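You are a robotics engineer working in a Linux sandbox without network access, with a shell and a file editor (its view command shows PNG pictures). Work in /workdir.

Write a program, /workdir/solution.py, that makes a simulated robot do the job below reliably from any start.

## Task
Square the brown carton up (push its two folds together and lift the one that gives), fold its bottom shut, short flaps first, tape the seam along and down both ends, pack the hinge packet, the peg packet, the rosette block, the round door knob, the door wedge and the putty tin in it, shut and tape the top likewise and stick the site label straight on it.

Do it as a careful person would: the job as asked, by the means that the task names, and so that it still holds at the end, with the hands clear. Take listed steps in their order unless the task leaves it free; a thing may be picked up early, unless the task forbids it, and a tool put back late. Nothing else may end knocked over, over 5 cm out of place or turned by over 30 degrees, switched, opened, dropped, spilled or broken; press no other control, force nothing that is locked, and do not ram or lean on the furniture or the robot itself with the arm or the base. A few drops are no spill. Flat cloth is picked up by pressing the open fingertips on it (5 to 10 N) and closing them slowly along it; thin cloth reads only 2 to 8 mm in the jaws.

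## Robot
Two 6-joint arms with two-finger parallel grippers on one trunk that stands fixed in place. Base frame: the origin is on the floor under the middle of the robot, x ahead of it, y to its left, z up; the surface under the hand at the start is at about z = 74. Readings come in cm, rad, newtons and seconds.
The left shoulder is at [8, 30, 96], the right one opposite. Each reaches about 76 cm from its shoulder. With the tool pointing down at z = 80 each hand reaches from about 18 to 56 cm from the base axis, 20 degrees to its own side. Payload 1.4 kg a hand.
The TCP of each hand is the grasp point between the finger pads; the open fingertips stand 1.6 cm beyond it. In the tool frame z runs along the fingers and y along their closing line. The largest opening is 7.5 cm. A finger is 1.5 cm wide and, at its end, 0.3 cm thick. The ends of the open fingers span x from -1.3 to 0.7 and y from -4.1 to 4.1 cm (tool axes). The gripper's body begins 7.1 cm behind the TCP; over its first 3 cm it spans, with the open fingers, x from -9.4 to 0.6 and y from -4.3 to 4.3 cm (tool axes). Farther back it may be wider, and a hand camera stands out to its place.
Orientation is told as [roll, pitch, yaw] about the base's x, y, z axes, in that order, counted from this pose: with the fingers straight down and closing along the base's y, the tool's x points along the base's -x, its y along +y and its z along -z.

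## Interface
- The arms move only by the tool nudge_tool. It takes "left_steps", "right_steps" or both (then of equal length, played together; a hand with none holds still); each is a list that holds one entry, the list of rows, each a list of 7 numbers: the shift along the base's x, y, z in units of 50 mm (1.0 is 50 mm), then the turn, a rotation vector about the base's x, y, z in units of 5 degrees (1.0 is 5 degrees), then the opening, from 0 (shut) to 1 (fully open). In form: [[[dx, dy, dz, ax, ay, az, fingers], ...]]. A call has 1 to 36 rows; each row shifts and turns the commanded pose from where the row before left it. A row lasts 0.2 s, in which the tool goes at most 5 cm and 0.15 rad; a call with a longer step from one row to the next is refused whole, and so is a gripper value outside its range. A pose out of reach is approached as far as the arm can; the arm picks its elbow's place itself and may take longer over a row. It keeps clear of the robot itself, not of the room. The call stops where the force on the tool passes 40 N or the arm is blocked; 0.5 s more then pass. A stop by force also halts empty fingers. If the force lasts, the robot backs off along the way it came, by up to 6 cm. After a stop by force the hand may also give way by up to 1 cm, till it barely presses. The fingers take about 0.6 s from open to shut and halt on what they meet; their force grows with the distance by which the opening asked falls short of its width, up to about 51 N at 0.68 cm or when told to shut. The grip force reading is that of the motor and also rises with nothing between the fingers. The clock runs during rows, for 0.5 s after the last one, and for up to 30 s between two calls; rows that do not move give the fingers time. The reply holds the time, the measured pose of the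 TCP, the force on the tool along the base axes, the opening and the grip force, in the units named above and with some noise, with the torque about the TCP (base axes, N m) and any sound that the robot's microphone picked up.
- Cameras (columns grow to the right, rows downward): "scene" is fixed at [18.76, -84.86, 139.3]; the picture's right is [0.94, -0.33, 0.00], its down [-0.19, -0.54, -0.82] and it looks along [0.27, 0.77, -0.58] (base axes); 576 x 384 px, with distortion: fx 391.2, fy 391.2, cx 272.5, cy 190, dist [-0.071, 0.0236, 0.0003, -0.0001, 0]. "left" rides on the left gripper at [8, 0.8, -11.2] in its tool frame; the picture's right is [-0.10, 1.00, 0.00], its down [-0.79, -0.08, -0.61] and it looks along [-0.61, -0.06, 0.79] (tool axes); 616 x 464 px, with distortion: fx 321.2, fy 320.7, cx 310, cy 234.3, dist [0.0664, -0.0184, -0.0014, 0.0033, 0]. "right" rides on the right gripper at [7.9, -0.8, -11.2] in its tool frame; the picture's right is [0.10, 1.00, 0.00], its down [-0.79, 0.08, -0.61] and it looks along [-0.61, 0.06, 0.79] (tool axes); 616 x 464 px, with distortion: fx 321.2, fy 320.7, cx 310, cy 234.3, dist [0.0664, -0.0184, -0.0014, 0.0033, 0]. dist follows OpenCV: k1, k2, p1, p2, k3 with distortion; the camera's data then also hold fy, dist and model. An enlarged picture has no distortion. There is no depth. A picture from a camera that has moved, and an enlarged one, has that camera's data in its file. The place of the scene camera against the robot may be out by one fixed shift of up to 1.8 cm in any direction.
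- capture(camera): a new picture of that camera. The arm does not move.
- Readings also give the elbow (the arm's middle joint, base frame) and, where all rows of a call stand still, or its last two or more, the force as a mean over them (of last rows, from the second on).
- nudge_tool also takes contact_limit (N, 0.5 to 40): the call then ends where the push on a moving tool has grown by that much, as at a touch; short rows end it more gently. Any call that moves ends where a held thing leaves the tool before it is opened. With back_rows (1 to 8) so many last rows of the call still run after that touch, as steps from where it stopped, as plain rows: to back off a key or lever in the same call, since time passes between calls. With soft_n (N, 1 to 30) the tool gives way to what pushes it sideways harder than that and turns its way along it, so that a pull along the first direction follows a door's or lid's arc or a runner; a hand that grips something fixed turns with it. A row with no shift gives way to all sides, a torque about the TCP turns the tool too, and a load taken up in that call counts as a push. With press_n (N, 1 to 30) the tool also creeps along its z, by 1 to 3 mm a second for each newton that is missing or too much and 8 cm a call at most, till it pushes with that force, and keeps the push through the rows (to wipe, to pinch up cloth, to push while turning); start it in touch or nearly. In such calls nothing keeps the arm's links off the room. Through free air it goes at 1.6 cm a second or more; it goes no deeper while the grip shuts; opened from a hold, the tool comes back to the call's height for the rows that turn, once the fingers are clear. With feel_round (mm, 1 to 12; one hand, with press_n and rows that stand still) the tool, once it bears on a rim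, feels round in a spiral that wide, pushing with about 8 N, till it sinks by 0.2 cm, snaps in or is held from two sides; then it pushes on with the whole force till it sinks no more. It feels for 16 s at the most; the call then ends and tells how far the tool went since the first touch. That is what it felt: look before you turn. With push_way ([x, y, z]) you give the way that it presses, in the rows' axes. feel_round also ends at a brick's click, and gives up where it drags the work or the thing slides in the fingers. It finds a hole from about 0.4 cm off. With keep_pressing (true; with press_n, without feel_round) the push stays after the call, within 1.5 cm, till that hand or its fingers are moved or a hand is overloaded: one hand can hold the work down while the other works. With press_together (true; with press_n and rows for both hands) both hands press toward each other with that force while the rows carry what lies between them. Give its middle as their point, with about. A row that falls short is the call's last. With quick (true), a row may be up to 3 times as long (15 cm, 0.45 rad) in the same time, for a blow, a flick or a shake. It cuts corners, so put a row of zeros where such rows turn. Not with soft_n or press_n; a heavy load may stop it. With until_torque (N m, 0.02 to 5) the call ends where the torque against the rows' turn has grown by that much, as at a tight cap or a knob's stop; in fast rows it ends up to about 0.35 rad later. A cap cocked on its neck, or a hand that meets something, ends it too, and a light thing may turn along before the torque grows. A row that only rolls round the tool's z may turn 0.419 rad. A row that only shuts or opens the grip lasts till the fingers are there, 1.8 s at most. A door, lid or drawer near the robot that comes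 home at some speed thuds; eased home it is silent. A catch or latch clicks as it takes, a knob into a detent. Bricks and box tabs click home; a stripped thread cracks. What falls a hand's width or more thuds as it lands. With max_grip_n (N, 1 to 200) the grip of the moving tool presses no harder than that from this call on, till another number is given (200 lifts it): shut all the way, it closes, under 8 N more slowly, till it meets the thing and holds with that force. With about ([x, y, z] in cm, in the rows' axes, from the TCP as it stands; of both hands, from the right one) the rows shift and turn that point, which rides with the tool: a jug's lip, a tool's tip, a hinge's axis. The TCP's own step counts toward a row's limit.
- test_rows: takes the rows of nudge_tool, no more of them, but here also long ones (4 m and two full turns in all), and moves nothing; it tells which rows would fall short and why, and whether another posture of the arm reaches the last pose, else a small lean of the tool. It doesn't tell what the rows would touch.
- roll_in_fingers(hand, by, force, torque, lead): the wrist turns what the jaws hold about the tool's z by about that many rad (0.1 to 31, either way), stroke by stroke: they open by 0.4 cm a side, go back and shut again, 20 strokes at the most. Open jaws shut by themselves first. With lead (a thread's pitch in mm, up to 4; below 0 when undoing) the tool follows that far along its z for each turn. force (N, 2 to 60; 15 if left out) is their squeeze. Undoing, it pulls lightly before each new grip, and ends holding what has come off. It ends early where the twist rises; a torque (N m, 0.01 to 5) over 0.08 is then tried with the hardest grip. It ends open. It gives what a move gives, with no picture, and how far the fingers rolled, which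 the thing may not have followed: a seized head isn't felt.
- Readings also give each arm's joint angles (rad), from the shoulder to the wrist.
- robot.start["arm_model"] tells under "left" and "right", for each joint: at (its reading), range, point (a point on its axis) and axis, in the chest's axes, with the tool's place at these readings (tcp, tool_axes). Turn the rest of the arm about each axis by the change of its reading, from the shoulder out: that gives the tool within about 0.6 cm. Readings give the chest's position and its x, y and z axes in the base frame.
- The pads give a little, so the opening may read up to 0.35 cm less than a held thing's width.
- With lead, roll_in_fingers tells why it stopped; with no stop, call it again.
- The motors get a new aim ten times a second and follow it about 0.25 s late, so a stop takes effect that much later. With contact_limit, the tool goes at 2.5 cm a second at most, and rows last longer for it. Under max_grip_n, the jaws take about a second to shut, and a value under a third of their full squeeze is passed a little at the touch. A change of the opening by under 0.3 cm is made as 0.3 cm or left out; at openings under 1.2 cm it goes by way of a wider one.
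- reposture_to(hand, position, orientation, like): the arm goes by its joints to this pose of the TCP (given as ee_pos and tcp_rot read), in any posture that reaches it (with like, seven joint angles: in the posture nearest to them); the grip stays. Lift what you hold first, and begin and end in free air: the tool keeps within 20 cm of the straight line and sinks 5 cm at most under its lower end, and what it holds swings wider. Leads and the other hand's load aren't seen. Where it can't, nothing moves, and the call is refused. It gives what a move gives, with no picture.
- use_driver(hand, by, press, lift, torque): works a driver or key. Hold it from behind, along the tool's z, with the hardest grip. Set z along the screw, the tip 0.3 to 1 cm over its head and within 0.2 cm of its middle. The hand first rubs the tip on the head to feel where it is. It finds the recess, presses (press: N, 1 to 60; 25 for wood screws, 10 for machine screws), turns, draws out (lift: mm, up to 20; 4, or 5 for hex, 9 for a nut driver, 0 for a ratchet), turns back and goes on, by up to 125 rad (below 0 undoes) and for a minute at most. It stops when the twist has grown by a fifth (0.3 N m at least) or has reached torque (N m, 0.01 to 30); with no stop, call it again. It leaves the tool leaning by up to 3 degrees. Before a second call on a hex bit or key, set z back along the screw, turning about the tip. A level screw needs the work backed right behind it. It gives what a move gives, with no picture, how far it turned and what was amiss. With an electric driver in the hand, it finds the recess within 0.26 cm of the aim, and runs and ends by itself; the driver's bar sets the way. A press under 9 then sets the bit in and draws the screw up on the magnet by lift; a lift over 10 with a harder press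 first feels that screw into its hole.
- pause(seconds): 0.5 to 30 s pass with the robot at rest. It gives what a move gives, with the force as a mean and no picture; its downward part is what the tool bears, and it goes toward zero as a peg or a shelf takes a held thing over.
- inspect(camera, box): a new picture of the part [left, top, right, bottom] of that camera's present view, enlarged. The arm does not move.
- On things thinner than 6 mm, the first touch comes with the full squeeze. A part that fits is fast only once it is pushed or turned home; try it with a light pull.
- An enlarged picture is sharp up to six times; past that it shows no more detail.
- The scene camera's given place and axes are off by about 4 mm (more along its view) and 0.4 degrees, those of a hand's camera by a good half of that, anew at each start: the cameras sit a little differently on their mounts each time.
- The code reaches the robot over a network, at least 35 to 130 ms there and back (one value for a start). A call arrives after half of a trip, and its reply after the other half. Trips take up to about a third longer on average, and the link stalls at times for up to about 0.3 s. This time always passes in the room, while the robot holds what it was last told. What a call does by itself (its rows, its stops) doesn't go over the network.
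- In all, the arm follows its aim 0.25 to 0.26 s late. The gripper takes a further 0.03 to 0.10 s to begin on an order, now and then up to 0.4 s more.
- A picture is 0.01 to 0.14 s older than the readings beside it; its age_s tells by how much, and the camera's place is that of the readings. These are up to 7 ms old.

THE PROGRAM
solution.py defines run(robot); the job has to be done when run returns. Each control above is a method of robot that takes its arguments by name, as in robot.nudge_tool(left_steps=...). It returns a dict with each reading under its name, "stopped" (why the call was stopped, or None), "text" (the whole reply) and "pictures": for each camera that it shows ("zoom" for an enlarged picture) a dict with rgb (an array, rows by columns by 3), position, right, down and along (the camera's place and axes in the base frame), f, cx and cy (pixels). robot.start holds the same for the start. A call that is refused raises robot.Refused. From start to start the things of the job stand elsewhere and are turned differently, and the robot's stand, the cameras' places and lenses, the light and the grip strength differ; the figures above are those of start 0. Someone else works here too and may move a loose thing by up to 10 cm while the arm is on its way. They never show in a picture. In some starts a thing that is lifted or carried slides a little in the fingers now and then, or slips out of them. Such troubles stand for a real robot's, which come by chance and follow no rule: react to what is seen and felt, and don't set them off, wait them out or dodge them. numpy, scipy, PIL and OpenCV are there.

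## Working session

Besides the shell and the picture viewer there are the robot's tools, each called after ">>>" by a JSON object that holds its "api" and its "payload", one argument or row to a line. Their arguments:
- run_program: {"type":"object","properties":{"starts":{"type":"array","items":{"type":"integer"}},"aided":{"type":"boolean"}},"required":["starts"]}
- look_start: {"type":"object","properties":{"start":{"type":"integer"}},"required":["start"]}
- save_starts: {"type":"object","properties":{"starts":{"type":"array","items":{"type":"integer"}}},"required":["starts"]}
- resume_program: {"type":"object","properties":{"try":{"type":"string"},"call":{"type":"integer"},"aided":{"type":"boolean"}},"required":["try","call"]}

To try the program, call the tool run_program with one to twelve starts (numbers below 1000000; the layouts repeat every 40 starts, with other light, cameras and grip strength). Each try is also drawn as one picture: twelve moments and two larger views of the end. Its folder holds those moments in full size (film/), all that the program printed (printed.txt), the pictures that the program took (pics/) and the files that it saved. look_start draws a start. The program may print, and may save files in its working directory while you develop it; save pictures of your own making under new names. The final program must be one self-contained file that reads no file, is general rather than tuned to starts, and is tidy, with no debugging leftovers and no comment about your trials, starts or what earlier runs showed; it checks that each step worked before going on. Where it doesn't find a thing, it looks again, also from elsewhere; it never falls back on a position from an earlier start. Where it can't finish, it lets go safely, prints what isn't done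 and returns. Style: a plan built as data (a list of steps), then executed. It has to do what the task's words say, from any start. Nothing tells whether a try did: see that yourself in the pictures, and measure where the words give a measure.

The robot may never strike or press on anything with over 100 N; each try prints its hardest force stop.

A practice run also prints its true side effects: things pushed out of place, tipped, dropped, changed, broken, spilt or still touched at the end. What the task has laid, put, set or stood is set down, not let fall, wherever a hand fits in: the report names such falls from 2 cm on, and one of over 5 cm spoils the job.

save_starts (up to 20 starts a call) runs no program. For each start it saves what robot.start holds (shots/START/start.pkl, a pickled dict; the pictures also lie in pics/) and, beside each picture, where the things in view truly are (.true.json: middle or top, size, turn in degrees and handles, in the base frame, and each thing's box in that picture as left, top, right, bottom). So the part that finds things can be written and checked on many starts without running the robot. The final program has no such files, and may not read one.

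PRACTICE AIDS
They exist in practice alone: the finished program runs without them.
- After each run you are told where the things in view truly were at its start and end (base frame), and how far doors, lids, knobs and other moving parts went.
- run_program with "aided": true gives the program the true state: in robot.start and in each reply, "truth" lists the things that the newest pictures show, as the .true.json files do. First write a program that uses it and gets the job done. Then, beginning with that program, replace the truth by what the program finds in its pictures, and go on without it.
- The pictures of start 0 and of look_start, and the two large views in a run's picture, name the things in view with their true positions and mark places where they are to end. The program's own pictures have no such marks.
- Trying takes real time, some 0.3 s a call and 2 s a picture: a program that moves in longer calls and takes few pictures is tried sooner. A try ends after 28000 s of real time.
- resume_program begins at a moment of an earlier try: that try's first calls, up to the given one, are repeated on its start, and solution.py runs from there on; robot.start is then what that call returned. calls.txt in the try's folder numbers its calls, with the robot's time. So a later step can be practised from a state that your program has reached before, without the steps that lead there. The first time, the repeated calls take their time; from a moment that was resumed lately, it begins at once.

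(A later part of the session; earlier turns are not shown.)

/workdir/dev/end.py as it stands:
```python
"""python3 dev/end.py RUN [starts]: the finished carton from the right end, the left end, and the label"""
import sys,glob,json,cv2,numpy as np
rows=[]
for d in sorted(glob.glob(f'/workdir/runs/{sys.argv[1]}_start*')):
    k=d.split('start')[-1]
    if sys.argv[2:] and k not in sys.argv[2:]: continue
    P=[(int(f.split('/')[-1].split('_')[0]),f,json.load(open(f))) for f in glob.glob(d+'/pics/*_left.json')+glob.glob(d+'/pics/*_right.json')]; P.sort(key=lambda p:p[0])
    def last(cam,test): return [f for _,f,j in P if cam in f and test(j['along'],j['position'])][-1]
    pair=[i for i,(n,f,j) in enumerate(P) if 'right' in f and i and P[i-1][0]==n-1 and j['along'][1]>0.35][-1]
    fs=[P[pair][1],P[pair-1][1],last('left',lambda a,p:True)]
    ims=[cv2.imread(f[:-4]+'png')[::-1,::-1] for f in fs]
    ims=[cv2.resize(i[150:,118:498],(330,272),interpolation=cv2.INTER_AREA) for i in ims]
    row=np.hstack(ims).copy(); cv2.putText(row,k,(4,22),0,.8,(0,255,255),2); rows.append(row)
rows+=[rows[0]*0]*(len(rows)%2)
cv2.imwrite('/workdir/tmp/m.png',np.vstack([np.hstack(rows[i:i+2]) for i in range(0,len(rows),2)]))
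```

```bash
cd /workdir; python3 dev/end.py 141; cat runs/141_start428/printed.txt; cat runs/141_start428/calls.txt | cut -c1-220 | tail -130; ls runs/141_start428/pics | tail -60
```

```text
Trying again to clear the work place: the hinge packet is not rightly in the fingers.
Trying again to clear the work place: a move was stopped.
Trying again to clear the work place: 'hinge packet'.
Not done: clear the work place ('hinge packet'); square the carton up; fold the bottom shut and tape its seam; turn the carton round; tape the bottom down its other end; turn the carton over; pack thing 1 of 6; pack thing 2 of 6; pack thing 3 of 6; pack thing 4 of 6; pack thing 5 of 6; pack thing 6 of 6; fold the top shut and tape its seam; turn the carton round; tape the top down its other end; put the tape gun back; stick the label on.
55 125.6 s nudge_tool
56 126.6 s nudge_tool
57 128.7 s nudge_tool
58 130.5 s nudge_tool
59 133.2 s nudge_tool
60 134.2 s nudge_tool
61 135.2 s nudge_tool
62 137.1 s nudge_tool
63 138.5 s nudge_tool
64 139.8 s nudge_tool
65 145.4 s nudge_tool
66 148.0 s pause
67 148.1 s capture
68 149.3 s nudge_tool
69 150.3 s nudge_tool
70 151.4 s nudge_tool
71 152.4 s nudge_tool
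72 153.7 s nudge_tool
73 154.8 s nudge_tool
74 156.1 s nudge_tool
75 157.1 s nudge_tool
76 158.1 s nudge_tool
77 165.0 s nudge_tool
78 166.6 s pause
79 167.9 s nudge_tool
80 169.3 s nudge_tool
81 171.8 s nudge_tool
82 177.6 s nudge_tool
83 180.7 s nudge_tool
84 183.3 s pause
85 183.4 s capture
86 183.6 s capture
87 185.8 s nudge_tool
88 188.4 s pause
89 188.6 s capture
90 188.7 s capture
91 192.7 s nudge_tool
92 195.3 s pause
93 195.4 s capture
94 195.6 s capture
95 199.7 s nudge_tool
96 202.3 s pause
97 202.5 s capture
98 202.6 s capture
99 210.2 s nudge_tool
100 212.9 s pause
101 213.0 s capture
102 213.1 s capture
103 215.5 s nudge_tool
104 218.1 s pause
105 218.2 s capture
106 218.4 s capture
107 221.5 s nudge_tool
108 224.1 s pause
109 224.2 s capture
110 224.4 s capture
111 226.7 s nudge_tool
112 229.4 s pause
113 229.5 s capture
114 229.7 s capture
115 233.9 s nudge_tool
116 236.5 s pause
117 236.7 s capture
118 236.8 s capture
119 238.9 s nudge_tool
120 241.6 s pause
121 241.7 s capture
122 241.8 s capture
123 243.8 s nudge_tool
124 246.4 s pause
125 246.5 s capture
126 246.7 s capture
127 248.2 s nudge_tool
128 255.3 s nudge_tool
129 258.0 s pause
130 258.1 s capture
131 261.1 s nudge_tool
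132 263.7 s pause
133 263.8 s capture
134 265.8 s nudge_tool
135 268.4 s pause
136 268.5 s capture
137 274.4 s nudge_tool
138 277.0 s pause
139 277.1 s capture
140 277.3 s capture
141 282.4 s nudge_tool
142 285.1 s pause
143 285.2 s capture
144 286.6 s nudge_tool
145 287.6 s nudge_tool
146 288.7 s nudge_tool
147 289.9 s nudge_tool
148 291.1 s nudge_tool
149 292.4 s nudge_tool
150 293.4 s nudge_tool
151 296.7 s nudge_tool
152 298.1 s nudge_tool
153 304.0 s nudge_tool
154 305.1 s nudge_tool
155 306.1 s nudge_tool
156 307.1 s nudge_tool
157 308.6 s nudge_tool
158 309.8 s nudge_tool
159 310.8 s nudge_tool
160 311.9 s nudge_tool
161 312.8 s nudge_tool
162 314.4 s pause
163 315.7 s nudge_tool
164 316.9 s nudge_tool
165 318.6 s nudge_tool
166 321.9 s nudge_tool
167 322.8 s reposture_to
168 323.6 s reposture_to
169 327.8 s nudge_tool
170 330.5 s pause
171 330.6 s capture
172 330.8 s capture
173 334.7 s pause
174 336.0 s nudge_tool
175 337.2 s nudge_tool
176 340.7 s nudge_tool
177 345.0 s nudge_tool
178 347.6 s pause
179 347.7 s capture
180 347.9 s capture
181 351.9 s pause
182 353.2 s nudge_tool
183 354.4 s nudge_tool
184 357.9 s nudge_tool
110_left.json
110_left.png
111_right.json
111_right.png
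114_left.json
114_left.png
115_right.json
115_right.png
119_left.json
119_left.png
120_right.json
120_right.png
124_left.json
124_left.png
125_right.json
125_right.png
128_left.json
128_left.png
129_right.json
129_right.png
133_left.json
133_left.png
134_right.json
134_right.png
137_left.json
137_left.png
138_right.json
138_right.png
142_left.json
142_left.png
143_right.json
143_right.png
146_left.json
146_left.png
147_right.json
147_right.png
151_left.json
151_left.png
152_right.json
152_right.png
156_left.json
156_left.png
160_left.json
160_left.png
163_left.json
163_left.png
167_left.json
167_left.png
168_right.json
168_right.png
171_left.json
171_left.png
202_left.json
202_left.png
203_right.json
203_right.png
211_left.json
211_left.png
212_right.json
212_right.png
```

View /workdir/runs/141_start428/film.png

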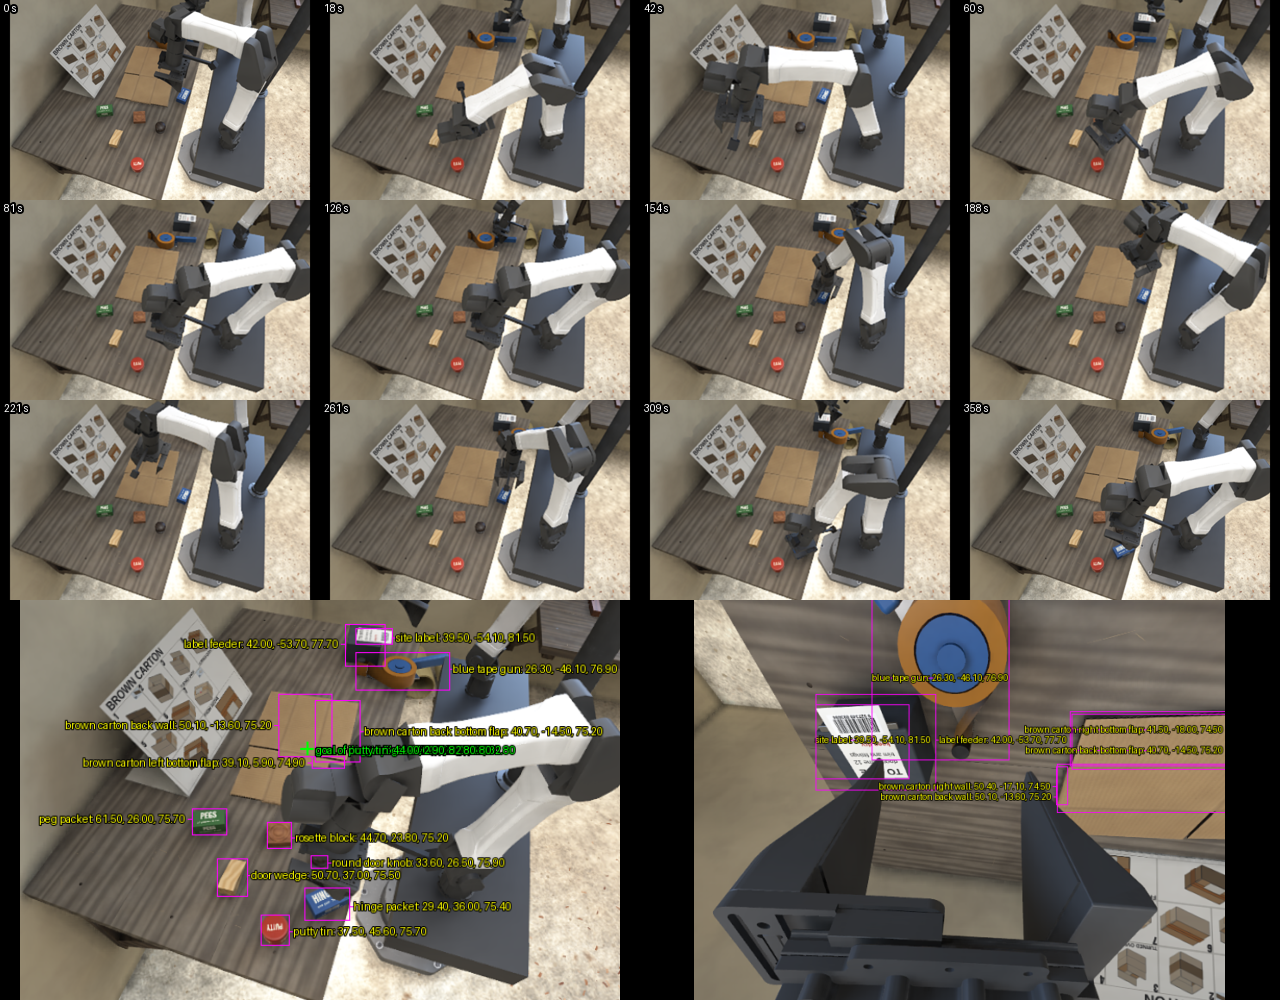

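```bash
cd /workdir; cat src/h_pack.py; cat src/z_plan.py; cat src/y_mend.py
```

```text
# ---------------------------------------------------------------- packing

# Where each thing goes, across and along the carton, what it lies on, and how far it is slid along to get there.
# The short flaps must be able to dip in.
SLOTS = {'hinge packet': (-3.1, 1.0, None, 0), 'peg packet': (3.1, 0, None, 1.7),
         'rosette block': (-2.9, -7.5, None, 0), 'door wedge': (3.3, -7.9, None, 1.7),
         'round door knob': (3.1, 0, 'peg packet', 0), 'putty tin': (-3.1, 0, 'hinge packet', 0)}
BOTTOM_LAYER = [name for name, slot in SLOTS.items() if not slot[2]]
AFTER = {'peg packet': ['door wedge'], 'round door knob': BOTTOM_LAYER, 'putty tin': BOTTOM_LAYER}
CLAMPS = [(lean, side) for lean in sorted(range(-50, 51, 10), key=abs) for side in (1, -1)]
SLANT = 32


def holding(thing, grip, up=0.0, twist=0.0):
    """The tool pose for a grip (turn against the thing, lean, how far short of its middle) on a thing.

    A hand that stands upright or leans back stays shorter on a round thing, which would else be squeezed out.
    """
    yaw, lean, short = grip
    short += max(0, 10 - lean) / 28 * (not TURNS[thing.name])
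    F = turn(Z, thing.yaw + yaw + twist)
    R = F @ rpy(0, -lean)
    pads = level(thing.centre, thing.foot + up + max(0.5, lean / 10 - 4.5) + cos(lean) + 0.7 * abs(sin(lean))) - short * F @ X
    return pads - 0.6 * R[:, 2], R


def hovering(thing, grip, twist):
    """Over a grip, and so far back that the camera has the thing in view."""
    yaw, lean, short = grip
    return holding(thing, (yaw, lean, short + max(0, lean - 25) / 6), 6, twist)


def grips(thing, leans=range(0, 56, 5)):
    """All grips across a thing, those nearest to its middle first."""
    period, spare = min(TURNS[thing.name], 180) or 15, (thing.size[0] / 2 - 1.3) * bool(TURNS[thing.name])
    found = []
    for yaw in range(0, 360, period):
        heavy = 1.4 * cos(yaw) * (thing.name == 'door wedge')
        found += [(abs(short - heavy) + abs(lean - 20) / 15, (yaw, lean, short)) for lean in leans
                  for short in np.arange(-4, 5) * 0.65 if abs(short) <= spare and abs(short - heavy) < 2.7]
    return [grip for _, grip in sorted(found)]


def free_grip(bot, thing, grip, twist=0.0, spare=0.5):
    """Whether the open hand can come down on a thing, with room to spare."""
    blocks = blocks_of(bot, thing.name) + [Thing(PLATFORM.size + 2.4, PLATFORM.centre, foot=PLATFORM.foot - 1.2)]
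    poses = [holding(thing, grip, 0, twist), holding(thing, grip, 6, twist), hovering(thing, grip, twist)]
    beyond = [(p + 2.5 * spare * unit(p - vec(6, 30, 96)), R) for p, R in poses]
    return not thing.fallen and reach('left', poses + beyond) > spare / 8 and all(
        clearance(bot, 'left', pose, 7.5, blocks) > spare for pose in poses)


def way_in(box, name, grip):
    """The poses by which the hand lowers a thing into its slot, leaning a little away from the nearer wall."""
    across, along, under, slide = SLOTS[name]
    foot = TABLE + 2 * CARD + (ITEMS[under][2] if under else 0)
    slot = Thing(ITEMS[name], box.place + box.axes @ vec(across, along, 0), box.yaw - 90 - grip[0], foot, name)
    p, R = holding(slot, grip)
    rise, tilt, way = TABLE + 21 - foot, -9 if across > 0 else 6, []
    for up in (*line(rise, 2.8, 7), *[0.6] * bool(slide), 0):
        inward, tilted = (np.interp(up, [2, 9, rise], values) for values in ([0, across - 1.5, across - 1], [tilt, -10, -22]))
        way.append((p + box.axes @ vec(-inward, slide * bool(up), up), turn(box.axes[:, 1], tilted) @ R))
    return way, slot


def walls_of(box):
    u, v = line(0, 1, 24)[:, None, None], line(0, 1, 11)[:, None]
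    return balls(np.vstack([(a + (b - a) * u + (d - a) * v).reshape(-1, 3) for a, b, _, d in box.panels()[:8]]), CARD / 2)


def packing_grips(box, thing):
    """The grips with which the hand fits into the open carton, down to the thing's slot."""
    walls = walls_of(box)

    @cache
    def room_for(lean, short):
        way = way_in(box, thing.name, (0, lean, short))[0]
        hands = [body('left', joints('left', *pose)[0], thing.size[1] + 0.9) for pose in way]
        return min(20 * reach('left', way), *(gap(hand, walls) for hand in hands)) if hands[-1][36, 1] < box.place[1] + LONG else -9

    enough = min(0.45, max(room_for(*grip[1:]) for grip in grips(thing)) - 0.2)
    return [grip for grip in grips(thing) if room_for(*grip[1:]) > enough]


def lift(bot, thing, p, R, gripped):
    """Lifts a thing that the left hand has gripped in a given pose; otherwise it will have to be looked for."""
    if not gripped:
        bot.lost[thing.name] = thing.centre
        bot.misgrips += [(thing.name, thing.fallen)] * (bot.left.opening > 1)
        raise Trouble(f'the {thing.name} is not rightly in the fingers')
    ends = [(thing.centre + thing.axes @ X * end * (thing.size[0] - thing.size[1]) / 2 - p) @ R for end in (-1, 1)]
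    bot.left.hold(thing.name, balls(ends, thing.size[1] / 2))
    bot.known['taken'] = thing, p, R
    del bot.things[thing.name]
    bot.go('left', (p + 6 * Z, R), step=2)


def take(bot, name, grip, twist=0.0):
    """Grips a thing with the left hand and lifts it."""
    def plan():
        thing = bot.things[name]
        require(free_grip(bot, thing, grip, twist, 0.05), f'the {name} cannot be taken as it lies now', Shifted)
        return dict(left=(*hovering(thing, grip, twist), 1)), thing

    _, thing = approach(bot, name, plan)
    bot.known['target'] = name
    bot.limit_grip('left', GENTLE_GRIP)
    bot.go('left', holding(thing, grip, 6, twist), holding(thing, grip, 3, twist), settle=2)
    bot.go('left', holding(thing, grip, 0, twist), step=1, settle=1)
    low = bot.left.aim[0]
    bot.feel_down('left')
    sunk = bot.left.pose()[0][2] - low[2]
    note('sunk', sunk)
    require(sunk < 0.7, f'the fingers have come down on the {name}')
    bot.go('left', (low + (sunk + 0.3) * Z, None, None, NONE), (None, None, 0), rest=4)
    show(bot, 'low', ['left'])
    spy_item(bot, name, 'shut', thing)
    lift(bot, thing.varied([0, 0, twist]), *holding(thing, grip, 0, twist), -0.5 < bot.left.opening - thing.size[1] < 0.45)


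def release(bot):
    bot.feel_down('left')
    bot.left.hold(None)
    bot.go('left', (None, None, min(1, (bot.left.opening + 1.05) / 7.5), NONE), rest=3)


def set_down(bot, thing, p, R, back=NONE):
    """Lowers the left hand to a pose in which it lets go of a thing; it draws back as told, then rises."""
    travel(bot, left=(p + 6 * Z, R, 0))
    bot.go('left', (p + 2 * Z,), settle=2)
    bot.go('left', (p,), step=0.6)
    spy_item(bot, thing.name, 'down', thing)
    release(bot)
    bot.things[thing.name] = thing
    bot.go('left', *[(q,) for q in line(p, p + back, int(norm(back)) + 1)[1:]], (p + back + 6 * Z,))


def free_places(bot, thing, farthest, angles):
    """Where a thing might be set down, each place with bearings for the hand: the nearest of the roomy ones first."""
    (front, _, left), blocks = bot.known['edges'], blocks_of(bot, thing.name) + work_room(bot)
    places = [(vec(6, 30, thing.centre[2]) + turn(Z, bearing) @ X * radius, bearing)
              for radius in range(24, farthest + 1, 2) for bearing in range(-10, 61, 5)]
    places = [(p, bearing) for p, bearing in places if p[0] > front + 5 and p[1] < left - 7 and norm(p - thing.centre) > 2]
    places.sort(key=lambda place: norm(place[0] - thing.centre) - 10 * min(7.5, room(balls([place[0]], 0), blocks)))
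    return [(p, bearing + angle) for p, bearing in places for angle in angles]


def set_by(bot, name, grip, twist):
    """Moves a thing to the nearest place that is out of the way and from which it can be packed."""
    thing, box = bot.things[name], Carton(bot.known['work place'], 0, lower=[90] * 4) if lying(bot) else bot.things['carton']
    wanted = packing_grips(box, thing)
    for p, bearing in free_places(bot, thing, 48, (0, 30, -30)):
        place = Thing(thing.size, p, bearing - grip[0], name=name)
        if free_grip(bot, place, grip, spare=1.0) and any(free_grip(bot, place, later, spare=1.1) for later in wanted[:12]):
            note('set by', name, grip, twist, place.centre, place.yaw)
            take(bot, name, grip, twist)
            return set_down(bot, place, *holding(place, grip))
    raise Trouble(f'there is no room to set the {name} by')


def clamping(thing, lean, side):
    """The tool pose for a grip on the top and bottom of a thing that lies on its side."""
    axis = thing.axes[:, 2]
    R = frame(turn(axis, lean) @ np.cross(axis, np.cross(axis, Z)), side * axis)
    return thing.centre - 1.4 * thing.axes[:, 0] * (thing.name == 'door wedge') - 1.2 * R[:, 2], R


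def free_clamp(bot, thing, grip, spare):
    p, R = clamping(thing, *grip)
    poses, blocks = [(p, R), (p + 6 * Z, R), (p - 7 * R[:, 2], R)], blocks_of(bot, thing.name) + [TABLE_TOP]
    return reach('left', poses) > spare / 8 and all(clearance(bot, 'left', pose, 7.5, blocks) > spare for pose in poses)


def tipping(bot, thing, grip):
    """A pose in which the hand, one finger under the other, holds a clamped thing nearly upright; and the way out from under it."""
    (p, R), blocks = clamping(thing, *grip), blocks_of(bot, thing.name)
    corners = (thing.shape()[0] - p) @ R
    for place, bearing in free_places(bot, thing, 54, grip[1] * vec(10, 35, 60)):
        ahead = turn(Z, bearing) @ X
        F = frame(ahead * cos(SLANT) - Z * sin(SLANT), grip[1] * (ahead * sin(SLANT) + Z * cos(SLANT)))
        low, back = level(place, TABLE - (corners @ F[2]).min()), 0.8 * Z - 5 * ahead
        poses = [(low + shift, F) for shift in (NONE, 6 * Z, back, back + 6 * Z)]
        if room(balls([place], 5), blocks) > 0 and all(clearance(bot, 'left', pose, 5, blocks, 0.1) > 1 for pose in poses):
            return low, F, back
    raise Trouble(f'there is no room to turn the {thing.name} up')


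def turn_up(bot, name, grip):
    """Takes a thing that has fallen over and sets it down so nearly upright that it tips back onto its bottom."""
    def plan():
        thing = bot.things[name]
        require(thing.fallen and free_clamp(bot, thing, grip, 0.05), f'the {name} cannot be taken as it lies now', Shifted)
        p, R = clamping(thing, *grip)
        return dict(left=(p - 7 * R[:, 2], R, 1)), thing, p, R

    _, thing, p, R = approach(bot, name, plan)
    low, F, back = tipping(bot, thing, grip)
    bot.known['target'] = name; note('turn up', name, grip, thing.centre, thing.yaw, thing.tilt, '->', low)
    bot.limit_grip('left', GENTLE_GRIP)
    bot.go('left', (p - 4 * R[:, 2], R), settle=2)
    bot.go('left', (p,), step=1, settle=1)
    bot.go('left', (None, None, 0), rest=4)
    spy_item(bot, name, 'clamped', thing); show(bot, 'clamped', ['left'])
    lift(bot, thing, p, R, 1.2 < bot.left.opening < thing.size[2] + 0.25)
    set_down(bot, Thing(thing.size, low, name=name), low, F, back)
    require(make_out(bot, name) or search(bot, name, ['left'], 30), f'the {name} is not found')


def work_room(bot):
    """The blocks in which the middle of a thing would be in the way of the work on the carton."""
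    blocks = [Thing((34, 40, 20), bot.known['work place'])]
    if still_flat(bot):
        blocks += [Thing((30, 44, 20), flat.place, flat.yaw) for flat in track_of(bot)] + [Thing((30, 51, 20), bot.known['squaring place'])]
    return blocks


def put_in(bot, name, grip):
    """Takes a thing and sets it down in its slot."""
    def plan():
        way = way_in(bot.things['carton'], name, grip)[0]
        return dict(left=(*way[0], 0), right=(*bot.right.aim, 1)), way

    note('put in', name, grip)
    take(bot, name, grip)
    _, way = approach(bot, 'carton', plan, refine=False)
    bot.go('left', *way[:7], step=2, settle=2)
    spy_item(bot, name, 'above', way_in(bot.things['carton'], name, grip)[1])
    bot.go('left', *way[7:], step=0.6)
    spy_item(bot, name, 'down', way_in(bot.things['carton'], name, grip)[1]); show(bot, 'down', ['left'])
    release(bot)
    bot.go('left', (way[-1][0] + 2.5 * Z,), *way[5::-1], step=2)
    spy_item(bot, name, 'in', way_in(bot.things['carton'], name, grip)[1]); spy(bot, 'in')
    bot.known['packed'] = way_in(bot.things['carton'], name, grip)[1]


def in_carton(bot, expected):
    """Looks down into the open carton for a thing: where it is expected, then all over the bottom. True if it is there."""
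    box, views = bot.things['carton'], []
    for aside in (0, 25, -25):
        views += watch(bot, 'carton', ['left'], aside, 10, 32)
        thing, merit = fit(expected, views, [1.5, 1.5, 8], [box])
        note('   inside', expected.name, merit, merit.parts, thing.centre - expected.centre); spy_view(views[-1], thing)
        if merit > 0:
            break
    else:
        thing, merit = Survey(views, True).seek(expected.name, [], bot.known['edges'], box.place, LONG)
        note('   anywhere', expected.name, merit, thing.centre - box.place, thing.tilt); spy_view(views[-1], thing)
    return merit > 0 and box.block().distance(thing.centre) < 0


def check_packed(bot):
    thing = bot.known['packed']
    require(in_carton(bot, thing), f'the {thing.name} is not seen in the carton', Doubt)


def any_grip(bot, thing, spare):
    """A grip and a twist against it with which the thing can be taken at all; close to the robot, the hand leans back."""
    options = ((grip, twist) for some in (grips(thing), grips(thing, (-10, -20, -30))) for twist in (0, 15, -15, 25, -25)
               for grip in some)
    return next((option for option in options if free_grip(bot, thing, *option, spare)), None)


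def hook(thing, aside, lean):
    """The pose with the fingertips hooked over a thing's far top edge, and the way in which they draw it."""
    out, wedge = turn(Z, heading(thing.centre - vec(6, 30, 0)) + aside) @ X, thing.name == 'door wedge'
    ray = thing.centre - 1.8 * wedge * thing.axes[:, 0] + line(NONE, 7 * out, 71)
    edge = ray[thing.distance(ray) < 0][-1]
    height = np.interp((edge - thing.centre) @ thing.axes[:, 0], [-4.2, 4.2], [3.4, 0.3]) if wedge else thing.size[2]
    R = rpy(0, -lean, heading(out))
    return tip(level(edge + 1.5 * out, TABLE + max(1, height - (63 - lean) / 20)), R), R, -out


def drag(bot, name):
    """Draws a thing that is too far off for a grip toward the arm."""
    def merit(option):
        p, R, way = option
        blocks, track = blocks_of(bot, name), line(NONE, 8 * way, 5)
        free = [clearance(bot, 'left', (p + shift, R), 2.3, blocks, -1) + 1 for shift in track]
        free.append(room(balls(bot.things[name].centre + track[1:], 4), blocks) + 1)
        return 10 * min(0.15, reach('left', [(p - 0.8 * way, R)])) + 0.3 * min(2, *free)

    def plan():
        p, R, way = max((hook(bot.things[name], aside, lean) for aside in (0, 12, -12, 25, -25) for lean in range(40, 61, 4)), key=merit)
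        require(reach('left', [(p, R)]) > -0.1, f'the {name} lies out of reach')
        return dict(left=(p + 7 * way + 5 * Z, R, 1)), p, way

    _, p, way = approach(bot, name, plan)
    bot.known['target'] = name
    bot.go('left', (p + 3 * way + 5 * Z, None, 0.3), (p + 2 * Z,), step=1.5, settle=1)
    show(bot, 'over', ['left'])
    bot.go('left', (p,), (p, None, None, 2 * way - 3 * Z), (p + 8 * way,), step=0.4, rest=1)
    show(bot, 'drawn', ['left'])
    bot.go('left', (None, None, None, NONE), (p + 8 * way + 5 * Z,), step=1.5)
    bot.things[name] = bot.things[name].varied([*8 * way[:2], 0])
    find(bot, name, hands=['left'])


def bring_nearer(bot, things):
    """Makes one of the things easier to take: sets it by or turns it up, or drags the nearest one where none can be gripped."""
    for spare in (0.5, 0.2):
        for thing in things:
            clamps = [grip for grip in CLAMPS if thing.fallen and free_clamp(bot, thing, grip, spare)]
            if clamps:
                return turn_up(bot, thing.name, clamps[0])
            grip = any_grip(bot, thing, spare)
            if grip:
                return set_by(bot, thing.name, *grip)
    drag(bot, things[0].name)


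def clear_work_place(bot):
    """Sets by what lies where the carton is to be made up."""
    for name in [*ITEMS] * 4:
        if room(balls([bot.things[name].centre], 0), work_room(bot)) < 0:
            with suppress(Shifted):
                bring_nearer(bot, [bot.things[name]])


def pack_one(bot):
    """Packs the nearest thing whose turn it is. Where none can be taken as it lies, one is first brought nearer."""
    find(bot, 'carton')
    for _ in range(8):
        waiting = [bot.things[name] for name in ITEMS if name in bot.things]
        due = [thing for thing in waiting if not any(name in bot.things for name in AFTER.get(thing.name, ()))]
        due.sort(key=lambda thing: norm(thing.centre - vec(6, 30, TABLE)))
        with suppress(Shifted):
            for thing in due:
                for grip in packing_grips(bot.things['carton'], thing):
                    if free_grip(bot, thing, grip):
                        return put_in(bot, thing.name, grip)
            bring_nearer(bot, due)
    raise Trouble('the things cannot be brought within reach')


# ---------------------------------------------------------------- the plan

def always(bot):
    return True


def still_flat(bot):
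    return bot.things['carton'].skew < -30 and lying(bot)


def lying(bot):
    return bot.things['carton'].pitch != 0


def closed_end_up(bot):
    return not lying(bot) and bot.things['carton'].lower[0] < 45


def short_flaps_up(bot):
    return min(bot.things['carton'].upper[:2]) < 70 or 'jammed' in bot.known


def long_flaps_up(bot):
    return min(bot.things['carton'].upper[2:]) < 80


def fewer_packed_than(count):
    return lambda bot: sum(name not in bot.things for name in ITEMS) < count


def unheld(bot):
    return not norm(bot.left.push)


def label_on_feeder(bot):
    if 'label grip' not in bot.known:
        return True
    return best_fit([bot.things['feeder']], watch(bot, 'feeder', ['right'], 0), [1.5, 1.5, 6], others_than(bot, 'feeder'))[1] > 0.03


def label_not_laid(bot):
    return 'label' not in bot.known


def shut_and_tape(end, depth, hold):
    """The stages for one end of the carton; its short flaps are bent to `depth` degrees for `hold` seconds."""
    strip = [(long_flaps_up, fold_long_flaps), (unheld, set_straight), (unheld, hold_down), (always, fetch_gun, REVERSED),
             (always, lay_tape), (always, cut_tape), (always, lay_gun_by), (always, check_strip)]
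    return [(f'fold the {end} shut and tape its seam', [(short_flaps_up, fold_short_flaps, depth, hold), *strip]),
            ('turn the carton round', [(always, swap_ends)]),
            (f'tape the {end} down its other end', strip)]


# Each stage is an aim and its steps; each step is a condition, an action and the action's arguments.
PLAN = [
    ('calibrate the arms and cameras', [(always, calibrate)]),
    ('find the things', [(always, take_stock)]),
    ('lay the tape gun ready', [(always, park_gun)]),
    ('clear the work place', [(always, clear_work_place)]),
    ('square the carton up', [(still_flat, bring_carton), (still_flat, square_up), (lying, stand_up), (always, true_up)]),
    *shut_and_tape('bottom', 153, 3),
    ('turn the carton over', [(closed_end_up, lay_over), (lying, stand_up)]),
    *[(f'pack thing {count} of {len(ITEMS)}', [(fewer_packed_than(count), pack_one), (always, check_packed)])
      for count in range(1, len(ITEMS) + 1)],
    *shut_and_tape('top', 138, 30),
    ('put the tape gun back', [(always, make_room_for_gun), (always, return_gun)]),
    ('stick the label on', [(label_on_feeder, take_label), (label_not_laid, lay_label), (always, press_label)]),
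]
ATTEMPTS = 4


def carry_out(bot, aim, steps):
    """Runs a stage; after trouble it puts things right and begins anew. Returns the trouble that remains, if any."""
    trouble = None
    for _ in range(ATTEMPTS):
        try:
            if trouble:
                print(f'Trying again to {aim}: {trouble}.')
                recover(bot)
            for condition, action, *arguments in steps:
                if condition(bot):
                    bot.known['carton before'] = bot.things.get('carton')
                    action(bot, *arguments)
            return None
        except Exception as error:
            trouble = error
    return trouble


def run(robot):
    bot, undone = Bot(robot), []
    for number, (aim, steps) in enumerate(PLAN):
        trouble = carry_out(bot, aim, steps)
        if trouble:
            undone.append(f'{aim} ({trouble})')
            if not isinstance(trouble, Doubt):
                undone += [later for later, _ in PLAN[number + 1:]]
                break
    try:
        let_go(bot)
    except Exception as trouble:
        undone.append(f'take the hands clear ({trouble})')
    print('Not done: ' + '; '.join(undone) + '.' if undone else 'The carton is packed, taped and labelled.')


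# ---------------------------------------------------------------- putting things right after trouble

def withdraw(bot, arm):
    """Takes the push off a hand and draws it back along its fingers, then upward till it is clear of all things."""
    (p, R), opening = arm.aim, np.clip(arm.grip or arm.opening / 7.5 + 0.2, 0.25, 1) * (not arm.holds)
    way = [(p - 3 * R[:, 2] * (not arm.holds) + up * Z, R) for up in range(1, 25, 2)]
    way = [pose for pose in way if joints(arm.hand, *pose)[1] > -0.05]
    free = [clearance(bot, arm.hand, pose, 7.5 * opening, blocks_of(bot), -1) > 2 for pose in [(p, R), *way]]
    bot.go(arm.hand, (None, None, opening, NONE), rest=2)
    if way and not free[0]:
        bot.go(arm.hand, *way[:(free + [True]).index(True)], step=1.5)


def let_go(bot, keep=None):
    """Sets down what the hands hold, but for one thing to keep, and takes them clear of the work."""
    bot.wait(1)
    for name, place in bot.lost.items():
        if name in SIZES:
            bot.things[name] = Thing((30, 30, 20) if name == 'gun' else (12, 12, 8), place, name=name)
    for arm in (bot.right, bot.left):
        if arm.holds in {'carton', 'label'} - {keep}:
            arm.hold(None)
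        withdraw(bot, arm)
    if bot.right.holds == 'gun':
        lay_gun_by(bot)
    if bot.left.holds:
        set_down(bot, *bot.known['taken'])
    travel(bot, **{h: (*posture(h, REST), bot.arm[h].idle()) for h in HANDS})


def fell_in(bot, name):
    """Whether a thing has slipped out right over the open carton, or is seen in it; then it counts as packed."""
    if name not in ITEMS or lying(bot):
        return False
    thing = Thing(SIZES[name], bot.lost[name], name=name)
    if bot.things['carton'].block().distance(thing.centre) > 0 and not in_carton(bot, thing):
        return False
    bot.known['packed'] = thing
    del bot.things[name]
    return True


def recover(bot):
    """Frees the hands, then finds out how the carton stands and where anything that has slipped out lies."""
    box = bot.things.get('carton')
    if box and box.upper[2] > 60 and not bot.known['taped']:
        bot.things['carton'] = box.but(upper=(90, 90, 48, 48))
    let_go(bot, keep='label')
    for name in list(bot.lost):
        if name in SIZES:
            require(search(bot, name, HANDS, 40) or fell_in(bot, name), f'the {name} is not found')
        del bot.lost[name]
    if box:
        find(bot, 'carton', 'skew')
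```

View /workdir/tmp/m.png

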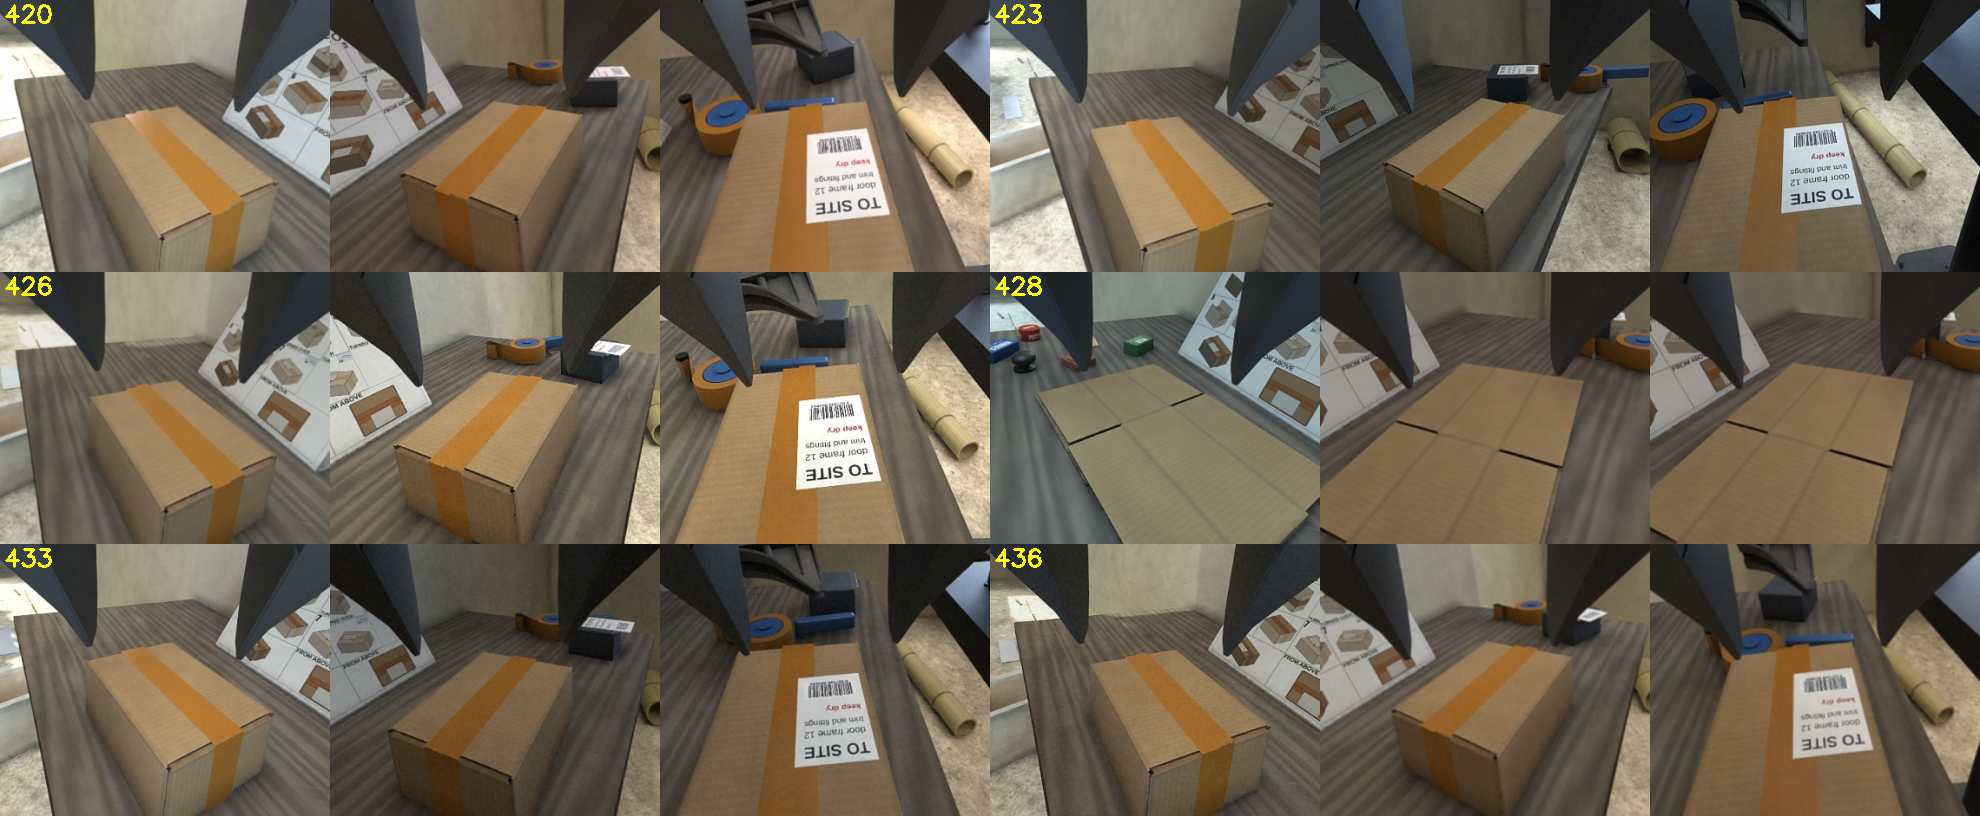

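```bash
cd /workdir; ls runs/141_start428 runs/141_start428/film; sed -n 155,170p runs/141_start428/calls.txt; cat src/a_base.py | sed -n '/^class Arm/,$p'
```

```text
runs/141_start428:
calls.txt
film
film.png
pics
printed.txt
solution.py

runs/141_start428/film:
00_0s.png
01_18s.png
02_42s.png
03_60s.png
04_81s.png
05_126s.png
06_154s.png
07_188s.png
08_221s.png
09_261s.png
10_309s.png
11_358s.png
155 306.1 s nudge_tool
156 307.1 s nudge_tool
157 308.6 s nudge_tool
158 309.8 s nudge_tool
159 310.8 s nudge_tool
160 311.9 s nudge_tool
161 312.8 s nudge_tool
162 314.4 s pause
163 315.7 s nudge_tool
164 316.9 s nudge_tool
165 318.6 s nudge_tool
166 321.9 s nudge_tool
167 322.8 s reposture_to
168 323.6 s reposture_to
169 327.8 s nudge_tool
170 330.5 s pause
class Arm:
    """One arm: where it is meant to be, and the command that brings its soft joints there."""

    def __init__(self, hand, reading):
        self.hand = hand
        self.offset, self.mount, self.table = np.zeros(6), np.zeros(6), None
        self.grip = min(1.0, reading[hand + '_opening'] / 7.5)
        self.read(reading)
        self.sent, self.astray, self.squeeze = self.read_at, False, FULL_GRIP
        self.restart()
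        self.hold(None)

    def hold(self, name, spheres=(), load=(0.0, NONE), point=1.2 * Z):
        """Notes what the hand holds: the spheres that fill it, its weight and middle, and its work point, in tool axes."""
        self.holds, self.width, self.load, self.point = name, self.opening, load, point
        self.held = np.reshape(spheres, (-1, 4))

    def has_lost(self, text):
        return self.holds and (f'({self.hand} hand): the held thing left' in text or self.opening < self.width / 2 - 0.05)

    def read(self, reading):
        self.read_at = read_pose(reading, self.hand)
        self.opening = reading[self.hand + '_opening']

    def restart(self):
        self.aim, self.way, self.bias, self.push = self.pose(), np.zeros(6), np.zeros(6), NONE

    def angles(self):
        return joints(self.hand, *self.read_at)[0] + self.offset

    def pose(self):
        return chain(self.hand, self.angles())[:2]

    def tips(self):
        p, R = self.pose()
        return p + 1.6 * R[:, 2]

    def idle(self):
        """The opening for a way through free air."""
        return 0 if self.holds else 1

    def levers(self, q, point):
        p, R, points, axes = chain(self.hand, q)
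        return np.cross(axes, p + R @ point - points) / 100

    def command(self, q, push):
        """The pose to ask for; where a joint meets its limit, the others keep the work point in place."""
        torque = self.levers(q, self.point) @ push + self.levers(q, self.load[1])[:, 2] * self.load[0]
        wish = q - self.offset + SLACK * self.way + self.bias + torque / STIFFNESS
        held = np.clip(wish, LIMITS[:, 0], LIMITS[:, 1])
        if np.any(held != wish):
            levers = self.levers(q, self.point).T
            held[:3] += np.linalg.lstsq(levers[:, :3], levers @ (wish - held), rcond=0.08)[0]
        return chain(self.hand, held)[:2]


def swing(hand, start, end, lift=0.0):
    """Waypoints from one pose to another, evenly through the joints."""
    q0, q1 = joints(hand, *start)[0], joints(hand, *end)[0]
    count = int(np.abs(q1 - q0).max() / (0.06 if min(q0[2], q1[2]) < STRETCHED else 0.12)) + 1
    way = []
    for share in np.arange(1, count + 1) / count:
        p, R = chain(hand, q0 + (q1 - q0) * share)[:2]
        way.append((p + Z * lift * np.sin(np.pi * share), R))
    return way


def finely(poses, stages):
    """The stages, with as many between them as keep every row within the robot's longest step."""
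    fine = []
    for stage in stages:
        steps = [(p - p0, rotvec(R @ R0.T)) for (p0, R0, *_), (p, R, _) in zip(poses, stage)]
        count = max(int(max(norm(shift) / 4.9, norm(angle) / 0.147)) + 1 for shift, angle in steps)
        fine += [[(p - shift * rest, spin(-angle * rest) @ R, opening) for (p, R, opening), (shift, angle) in zip(stage, steps)]
                 for rest in np.arange(count)[::-1] / count]
        poses = stage
    return fine


def rows_of(start, goals):
    return [np.r_[(p - p0) / 5, np.degrees(rotvec(R @ R0.T)) / 5, opening].tolist()
            for (p0, R0, *_), (p, R, opening) in zip([start, *goals], goals)]


class Bot:
    """The robot, with its readings and pictures put right by what the survey has found."""

    def __init__(self, robot):
        self.robot = robot
        self.arm = {h: Arm(h, robot.start) for h in HANDS}
        self.left, self.right = self.arm['left'], self.arm['right']
        self.heard, self.at_rest = '', False
        self.known = {}
        self.things = {}
        self.lost = {}
        self.misgrips = []

    def take(self, reply):
        for arm in self.arm.values():
            arm.read(reply)
        self.heard += ''.join(re.findall(r'heard:(.*\w)', reply['text']))
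        self.at_rest = False
        return reply

    def wait(self, seconds):
        self.take(self.robot.pause(seconds=seconds))
        self.at_rest = seconds >= 2

    def limit_grip(self, hand, newtons):
        arm = self.arm[hand]
        if arm.squeeze != newtons:
            self.take(self.robot.nudge_tool(**{hand + '_steps': [[[0.0] * 6 + [arm.grip]]]}, max_grip_n=newtons))
            arm.squeeze = newtons

    def send(self, goals):
        """Plays (position, axes, opening) goals for each hand.

        Any stop sets the commands of both hands to about their readings. After a harmless one they are taken up again.
        """
        hands, todo, mishaps = list(goals), list(zip(*goals.values())), 0
        while todo:
            arms = [self.arm[h] for h in hands]
            todo = finely([arm.sent for arm in arms], todo)
            size = int(np.ceil(len(todo) / np.ceil(len(todo) / 36)))
            rows = {arm.hand + '_steps': [rows_of(arm.sent, part)] for arm, part in zip(arms, zip(*todo[:size]))}
            reply = self.take(self.robot.nudge_tool(**rows))
            stop, short = reply['stopped'] or '', 'out of reach' in reply['text']
            cut = re.search(r'row (\d+)', stop or reply['text']) if stop or short else None
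            size = min(size, int(cut[1])) if cut else size
            for arm, (p, R, opening) in zip(arms, todo[size - 1]):
                arm.sent, arm.grip = (p, R), opening
                if f'{arm.hand} hand out of reach' in reply['text']:
                    arm.sent, arm.astray = arm.command(arm.angles(), arm.push), True
            if stop:
                still = [arm for arm in self.arm.values() if arm not in arms]
                hands += [arm.hand for arm in still]
                todo = [(*stage, *((*arm.sent, arm.grip) for arm in still)) for stage in todo]
                for arm in self.arm.values():
                    arm.sent, arm.astray = arm.read_at, True
            emptied = [arm for arm in self.arm.values() if arm.has_lost(reply['text'])]
            friction = any(f'({arm.hand} hand): the force' in stop and arm.angles()[2] < STRETCHED for arm in arms)
            mishaps += 2 if friction else 3 if stop else bool(cut)
            if emptied or mishaps > 8 or stop and not (friction or re.search('left the tool|was blocked;', stop)):
                for h in hands:
                    self.arm[h].restart()
                for arm in emptied:
                    self.lose(arm)
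                raise Trouble('a move was stopped')
            todo = todo[size - bool(stop):]
            if len(todo) == 1 and '(right hand): the arm was blocked' in stop and self.right.load[0]:
                last = dict(zip(hands, todo[0]))
                self.set_command(self.right, *last['right'][:2])
                hands, todo = ['left'], [(last['left'],)]

    def set_command(self, arm, p, R):
        """Commands a pose near the present one outright, also where a load makes the arm trail it by far."""
        with suppress(self.robot.Refused):
            angles = Rotation.from_matrix(R @ DOWN).as_euler('xyz')
            self.take(self.robot.reposture_to(hand=arm.hand, position=p.tolist(), orientation=angles.tolist()))
            arm.sent, arm.astray = (p, R), False

    def lose(self, arm):
        """Notes where a thing has slipped out of a hand."""
        name, (p, R) = arm.holds, arm.pose()
        self.lost[name] = p + R @ arm.load[1]
        arm.hold(None)
        raise Trouble(f'the {name} has slipped from the fingers')

    def move(self, left=None, right=None, step=3.0, turn_step=0.11, rest=0, settle=0):
        """Straight legs through waypoints (position, axes, opening, push); None keeps a value."""
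        ways = {h: way for h, way in zip(HANDS, (left, right)) if way is not None}
        goals = {h: [] for h in ways}
        now = {h: (*self.arm[h].aim, self.arm[h].grip, self.arm[h].push) for h in ways}
        q = {h: joints(h, *self.arm[h].aim)[0] for h in ways}
        for k in range(max(len(way) for way in ways.values())):
            given = {h: (*(way[k] if k < len(way) else ()), *[None] * 4) for h, way in ways.items()}
            to = {h: [old if new is None else new for old, new in zip(now[h], given[h])] for h in ways}
            legs = {h: (to[h][0] - now[h][0], rotvec(to[h][1] @ now[h][1].T), to[h][3] - now[h][3]) for h in ways}
            count = max(int(max(norm(shift) / step, norm(angle) / turn_step, norm(push) / 2.5) - 1e-6) + 1
                        for shift, angle, push in legs.values())
            for h, (shift, angle, push) in legs.items():
                arm = self.arm[h]
                for share in np.arange(1, count + 1) / count:
                    ahead = self.solve(h, now[h][0] + shift * share, spin(angle * share) @ now[h][1])
                    arm.way = np.clip(arm.way + (ahead - q[h]) / 0.002, -1, 1)
                    q[h] = ahead
                    goals[h].append((*arm.command(ahead, now[h][3] + push * share), to[h][2]))
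            now = to
        for h in ways:
            goals[h] += goals[h][-1:] * rest
            self.arm[h].aim, self.arm[h].push = tuple(now[h][:2]), now[h][3]
        self.send(goals)
        for _ in range(settle):
            self.settle(ways)

    def regain(self):
        """In free air: gives a hand whose command is no longer known exactly a new one."""
        for arm in self.arm.values():
            if (arm.astray or norm(arm.pose()[0] - arm.aim[0]) > 3) and not norm(arm.push):
                self.set_command(arm, *arm.sent)

    def solve(self, hand, p, R):
        q, margin = joints(hand, p, R)
        require(margin > -0.2, f'the {hand} hand cannot reach {np.round(p)}')
        return q

    def settle(self, hands):
        """Takes out what friction has left between the aim and the readings."""
        goals = {}
        for h in hands:
            arm = self.arm[h]
            p, R = arm.pose()
            if norm(p - arm.aim[0]) > 0.12 or norm(rotvec(R @ arm.aim[1].T)) > 0.02:
                q = joints(h, *arm.aim)[0]
                gap = np.clip(q - arm.angles(), -0.05, 0.05)
                off = np.abs(gap) > 0.0015
                arm.bias = arm.bias + off * gap * np.where(gap * arm.way > 0, 0.9, 0.4)
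                arm.way = np.where(off, np.sign(gap), arm.way)
                goals[h] = [(*arm.command(q, arm.push), arm.grip)] * 2
        if goals:
            self.send(goals)

    def feel_down(self, *hands):
        """Lowers hands that are nearly in touch till they bear lightly on what lies under them."""
        for _ in range(3):
            aims = {h: level(self.arm[h].aim[0], min(self.arm[h].aim[0][2], self.arm[h].pose()[0][2])) for h in hands}
            self.move(**{h: [(p, None, None, -3 * Z)] for h, p in aims.items()}, step=0.4, rest=1)

    def go(self, hand, *way, **options):
        self.move(**{hand: way}, **options)

    def both(self, way_of, **options):
        self.move(*(way_of(h) for h in HANDS), **options)

    def look(self, hand):
        """A picture from a hand at rest; after a move, its camera comes to rest later than its readings do."""
        if not self.at_rest:
            self.wait(2)
        return View(hand, self.robot.capture(camera=hand)['pictures'][hand], self.arm)
```

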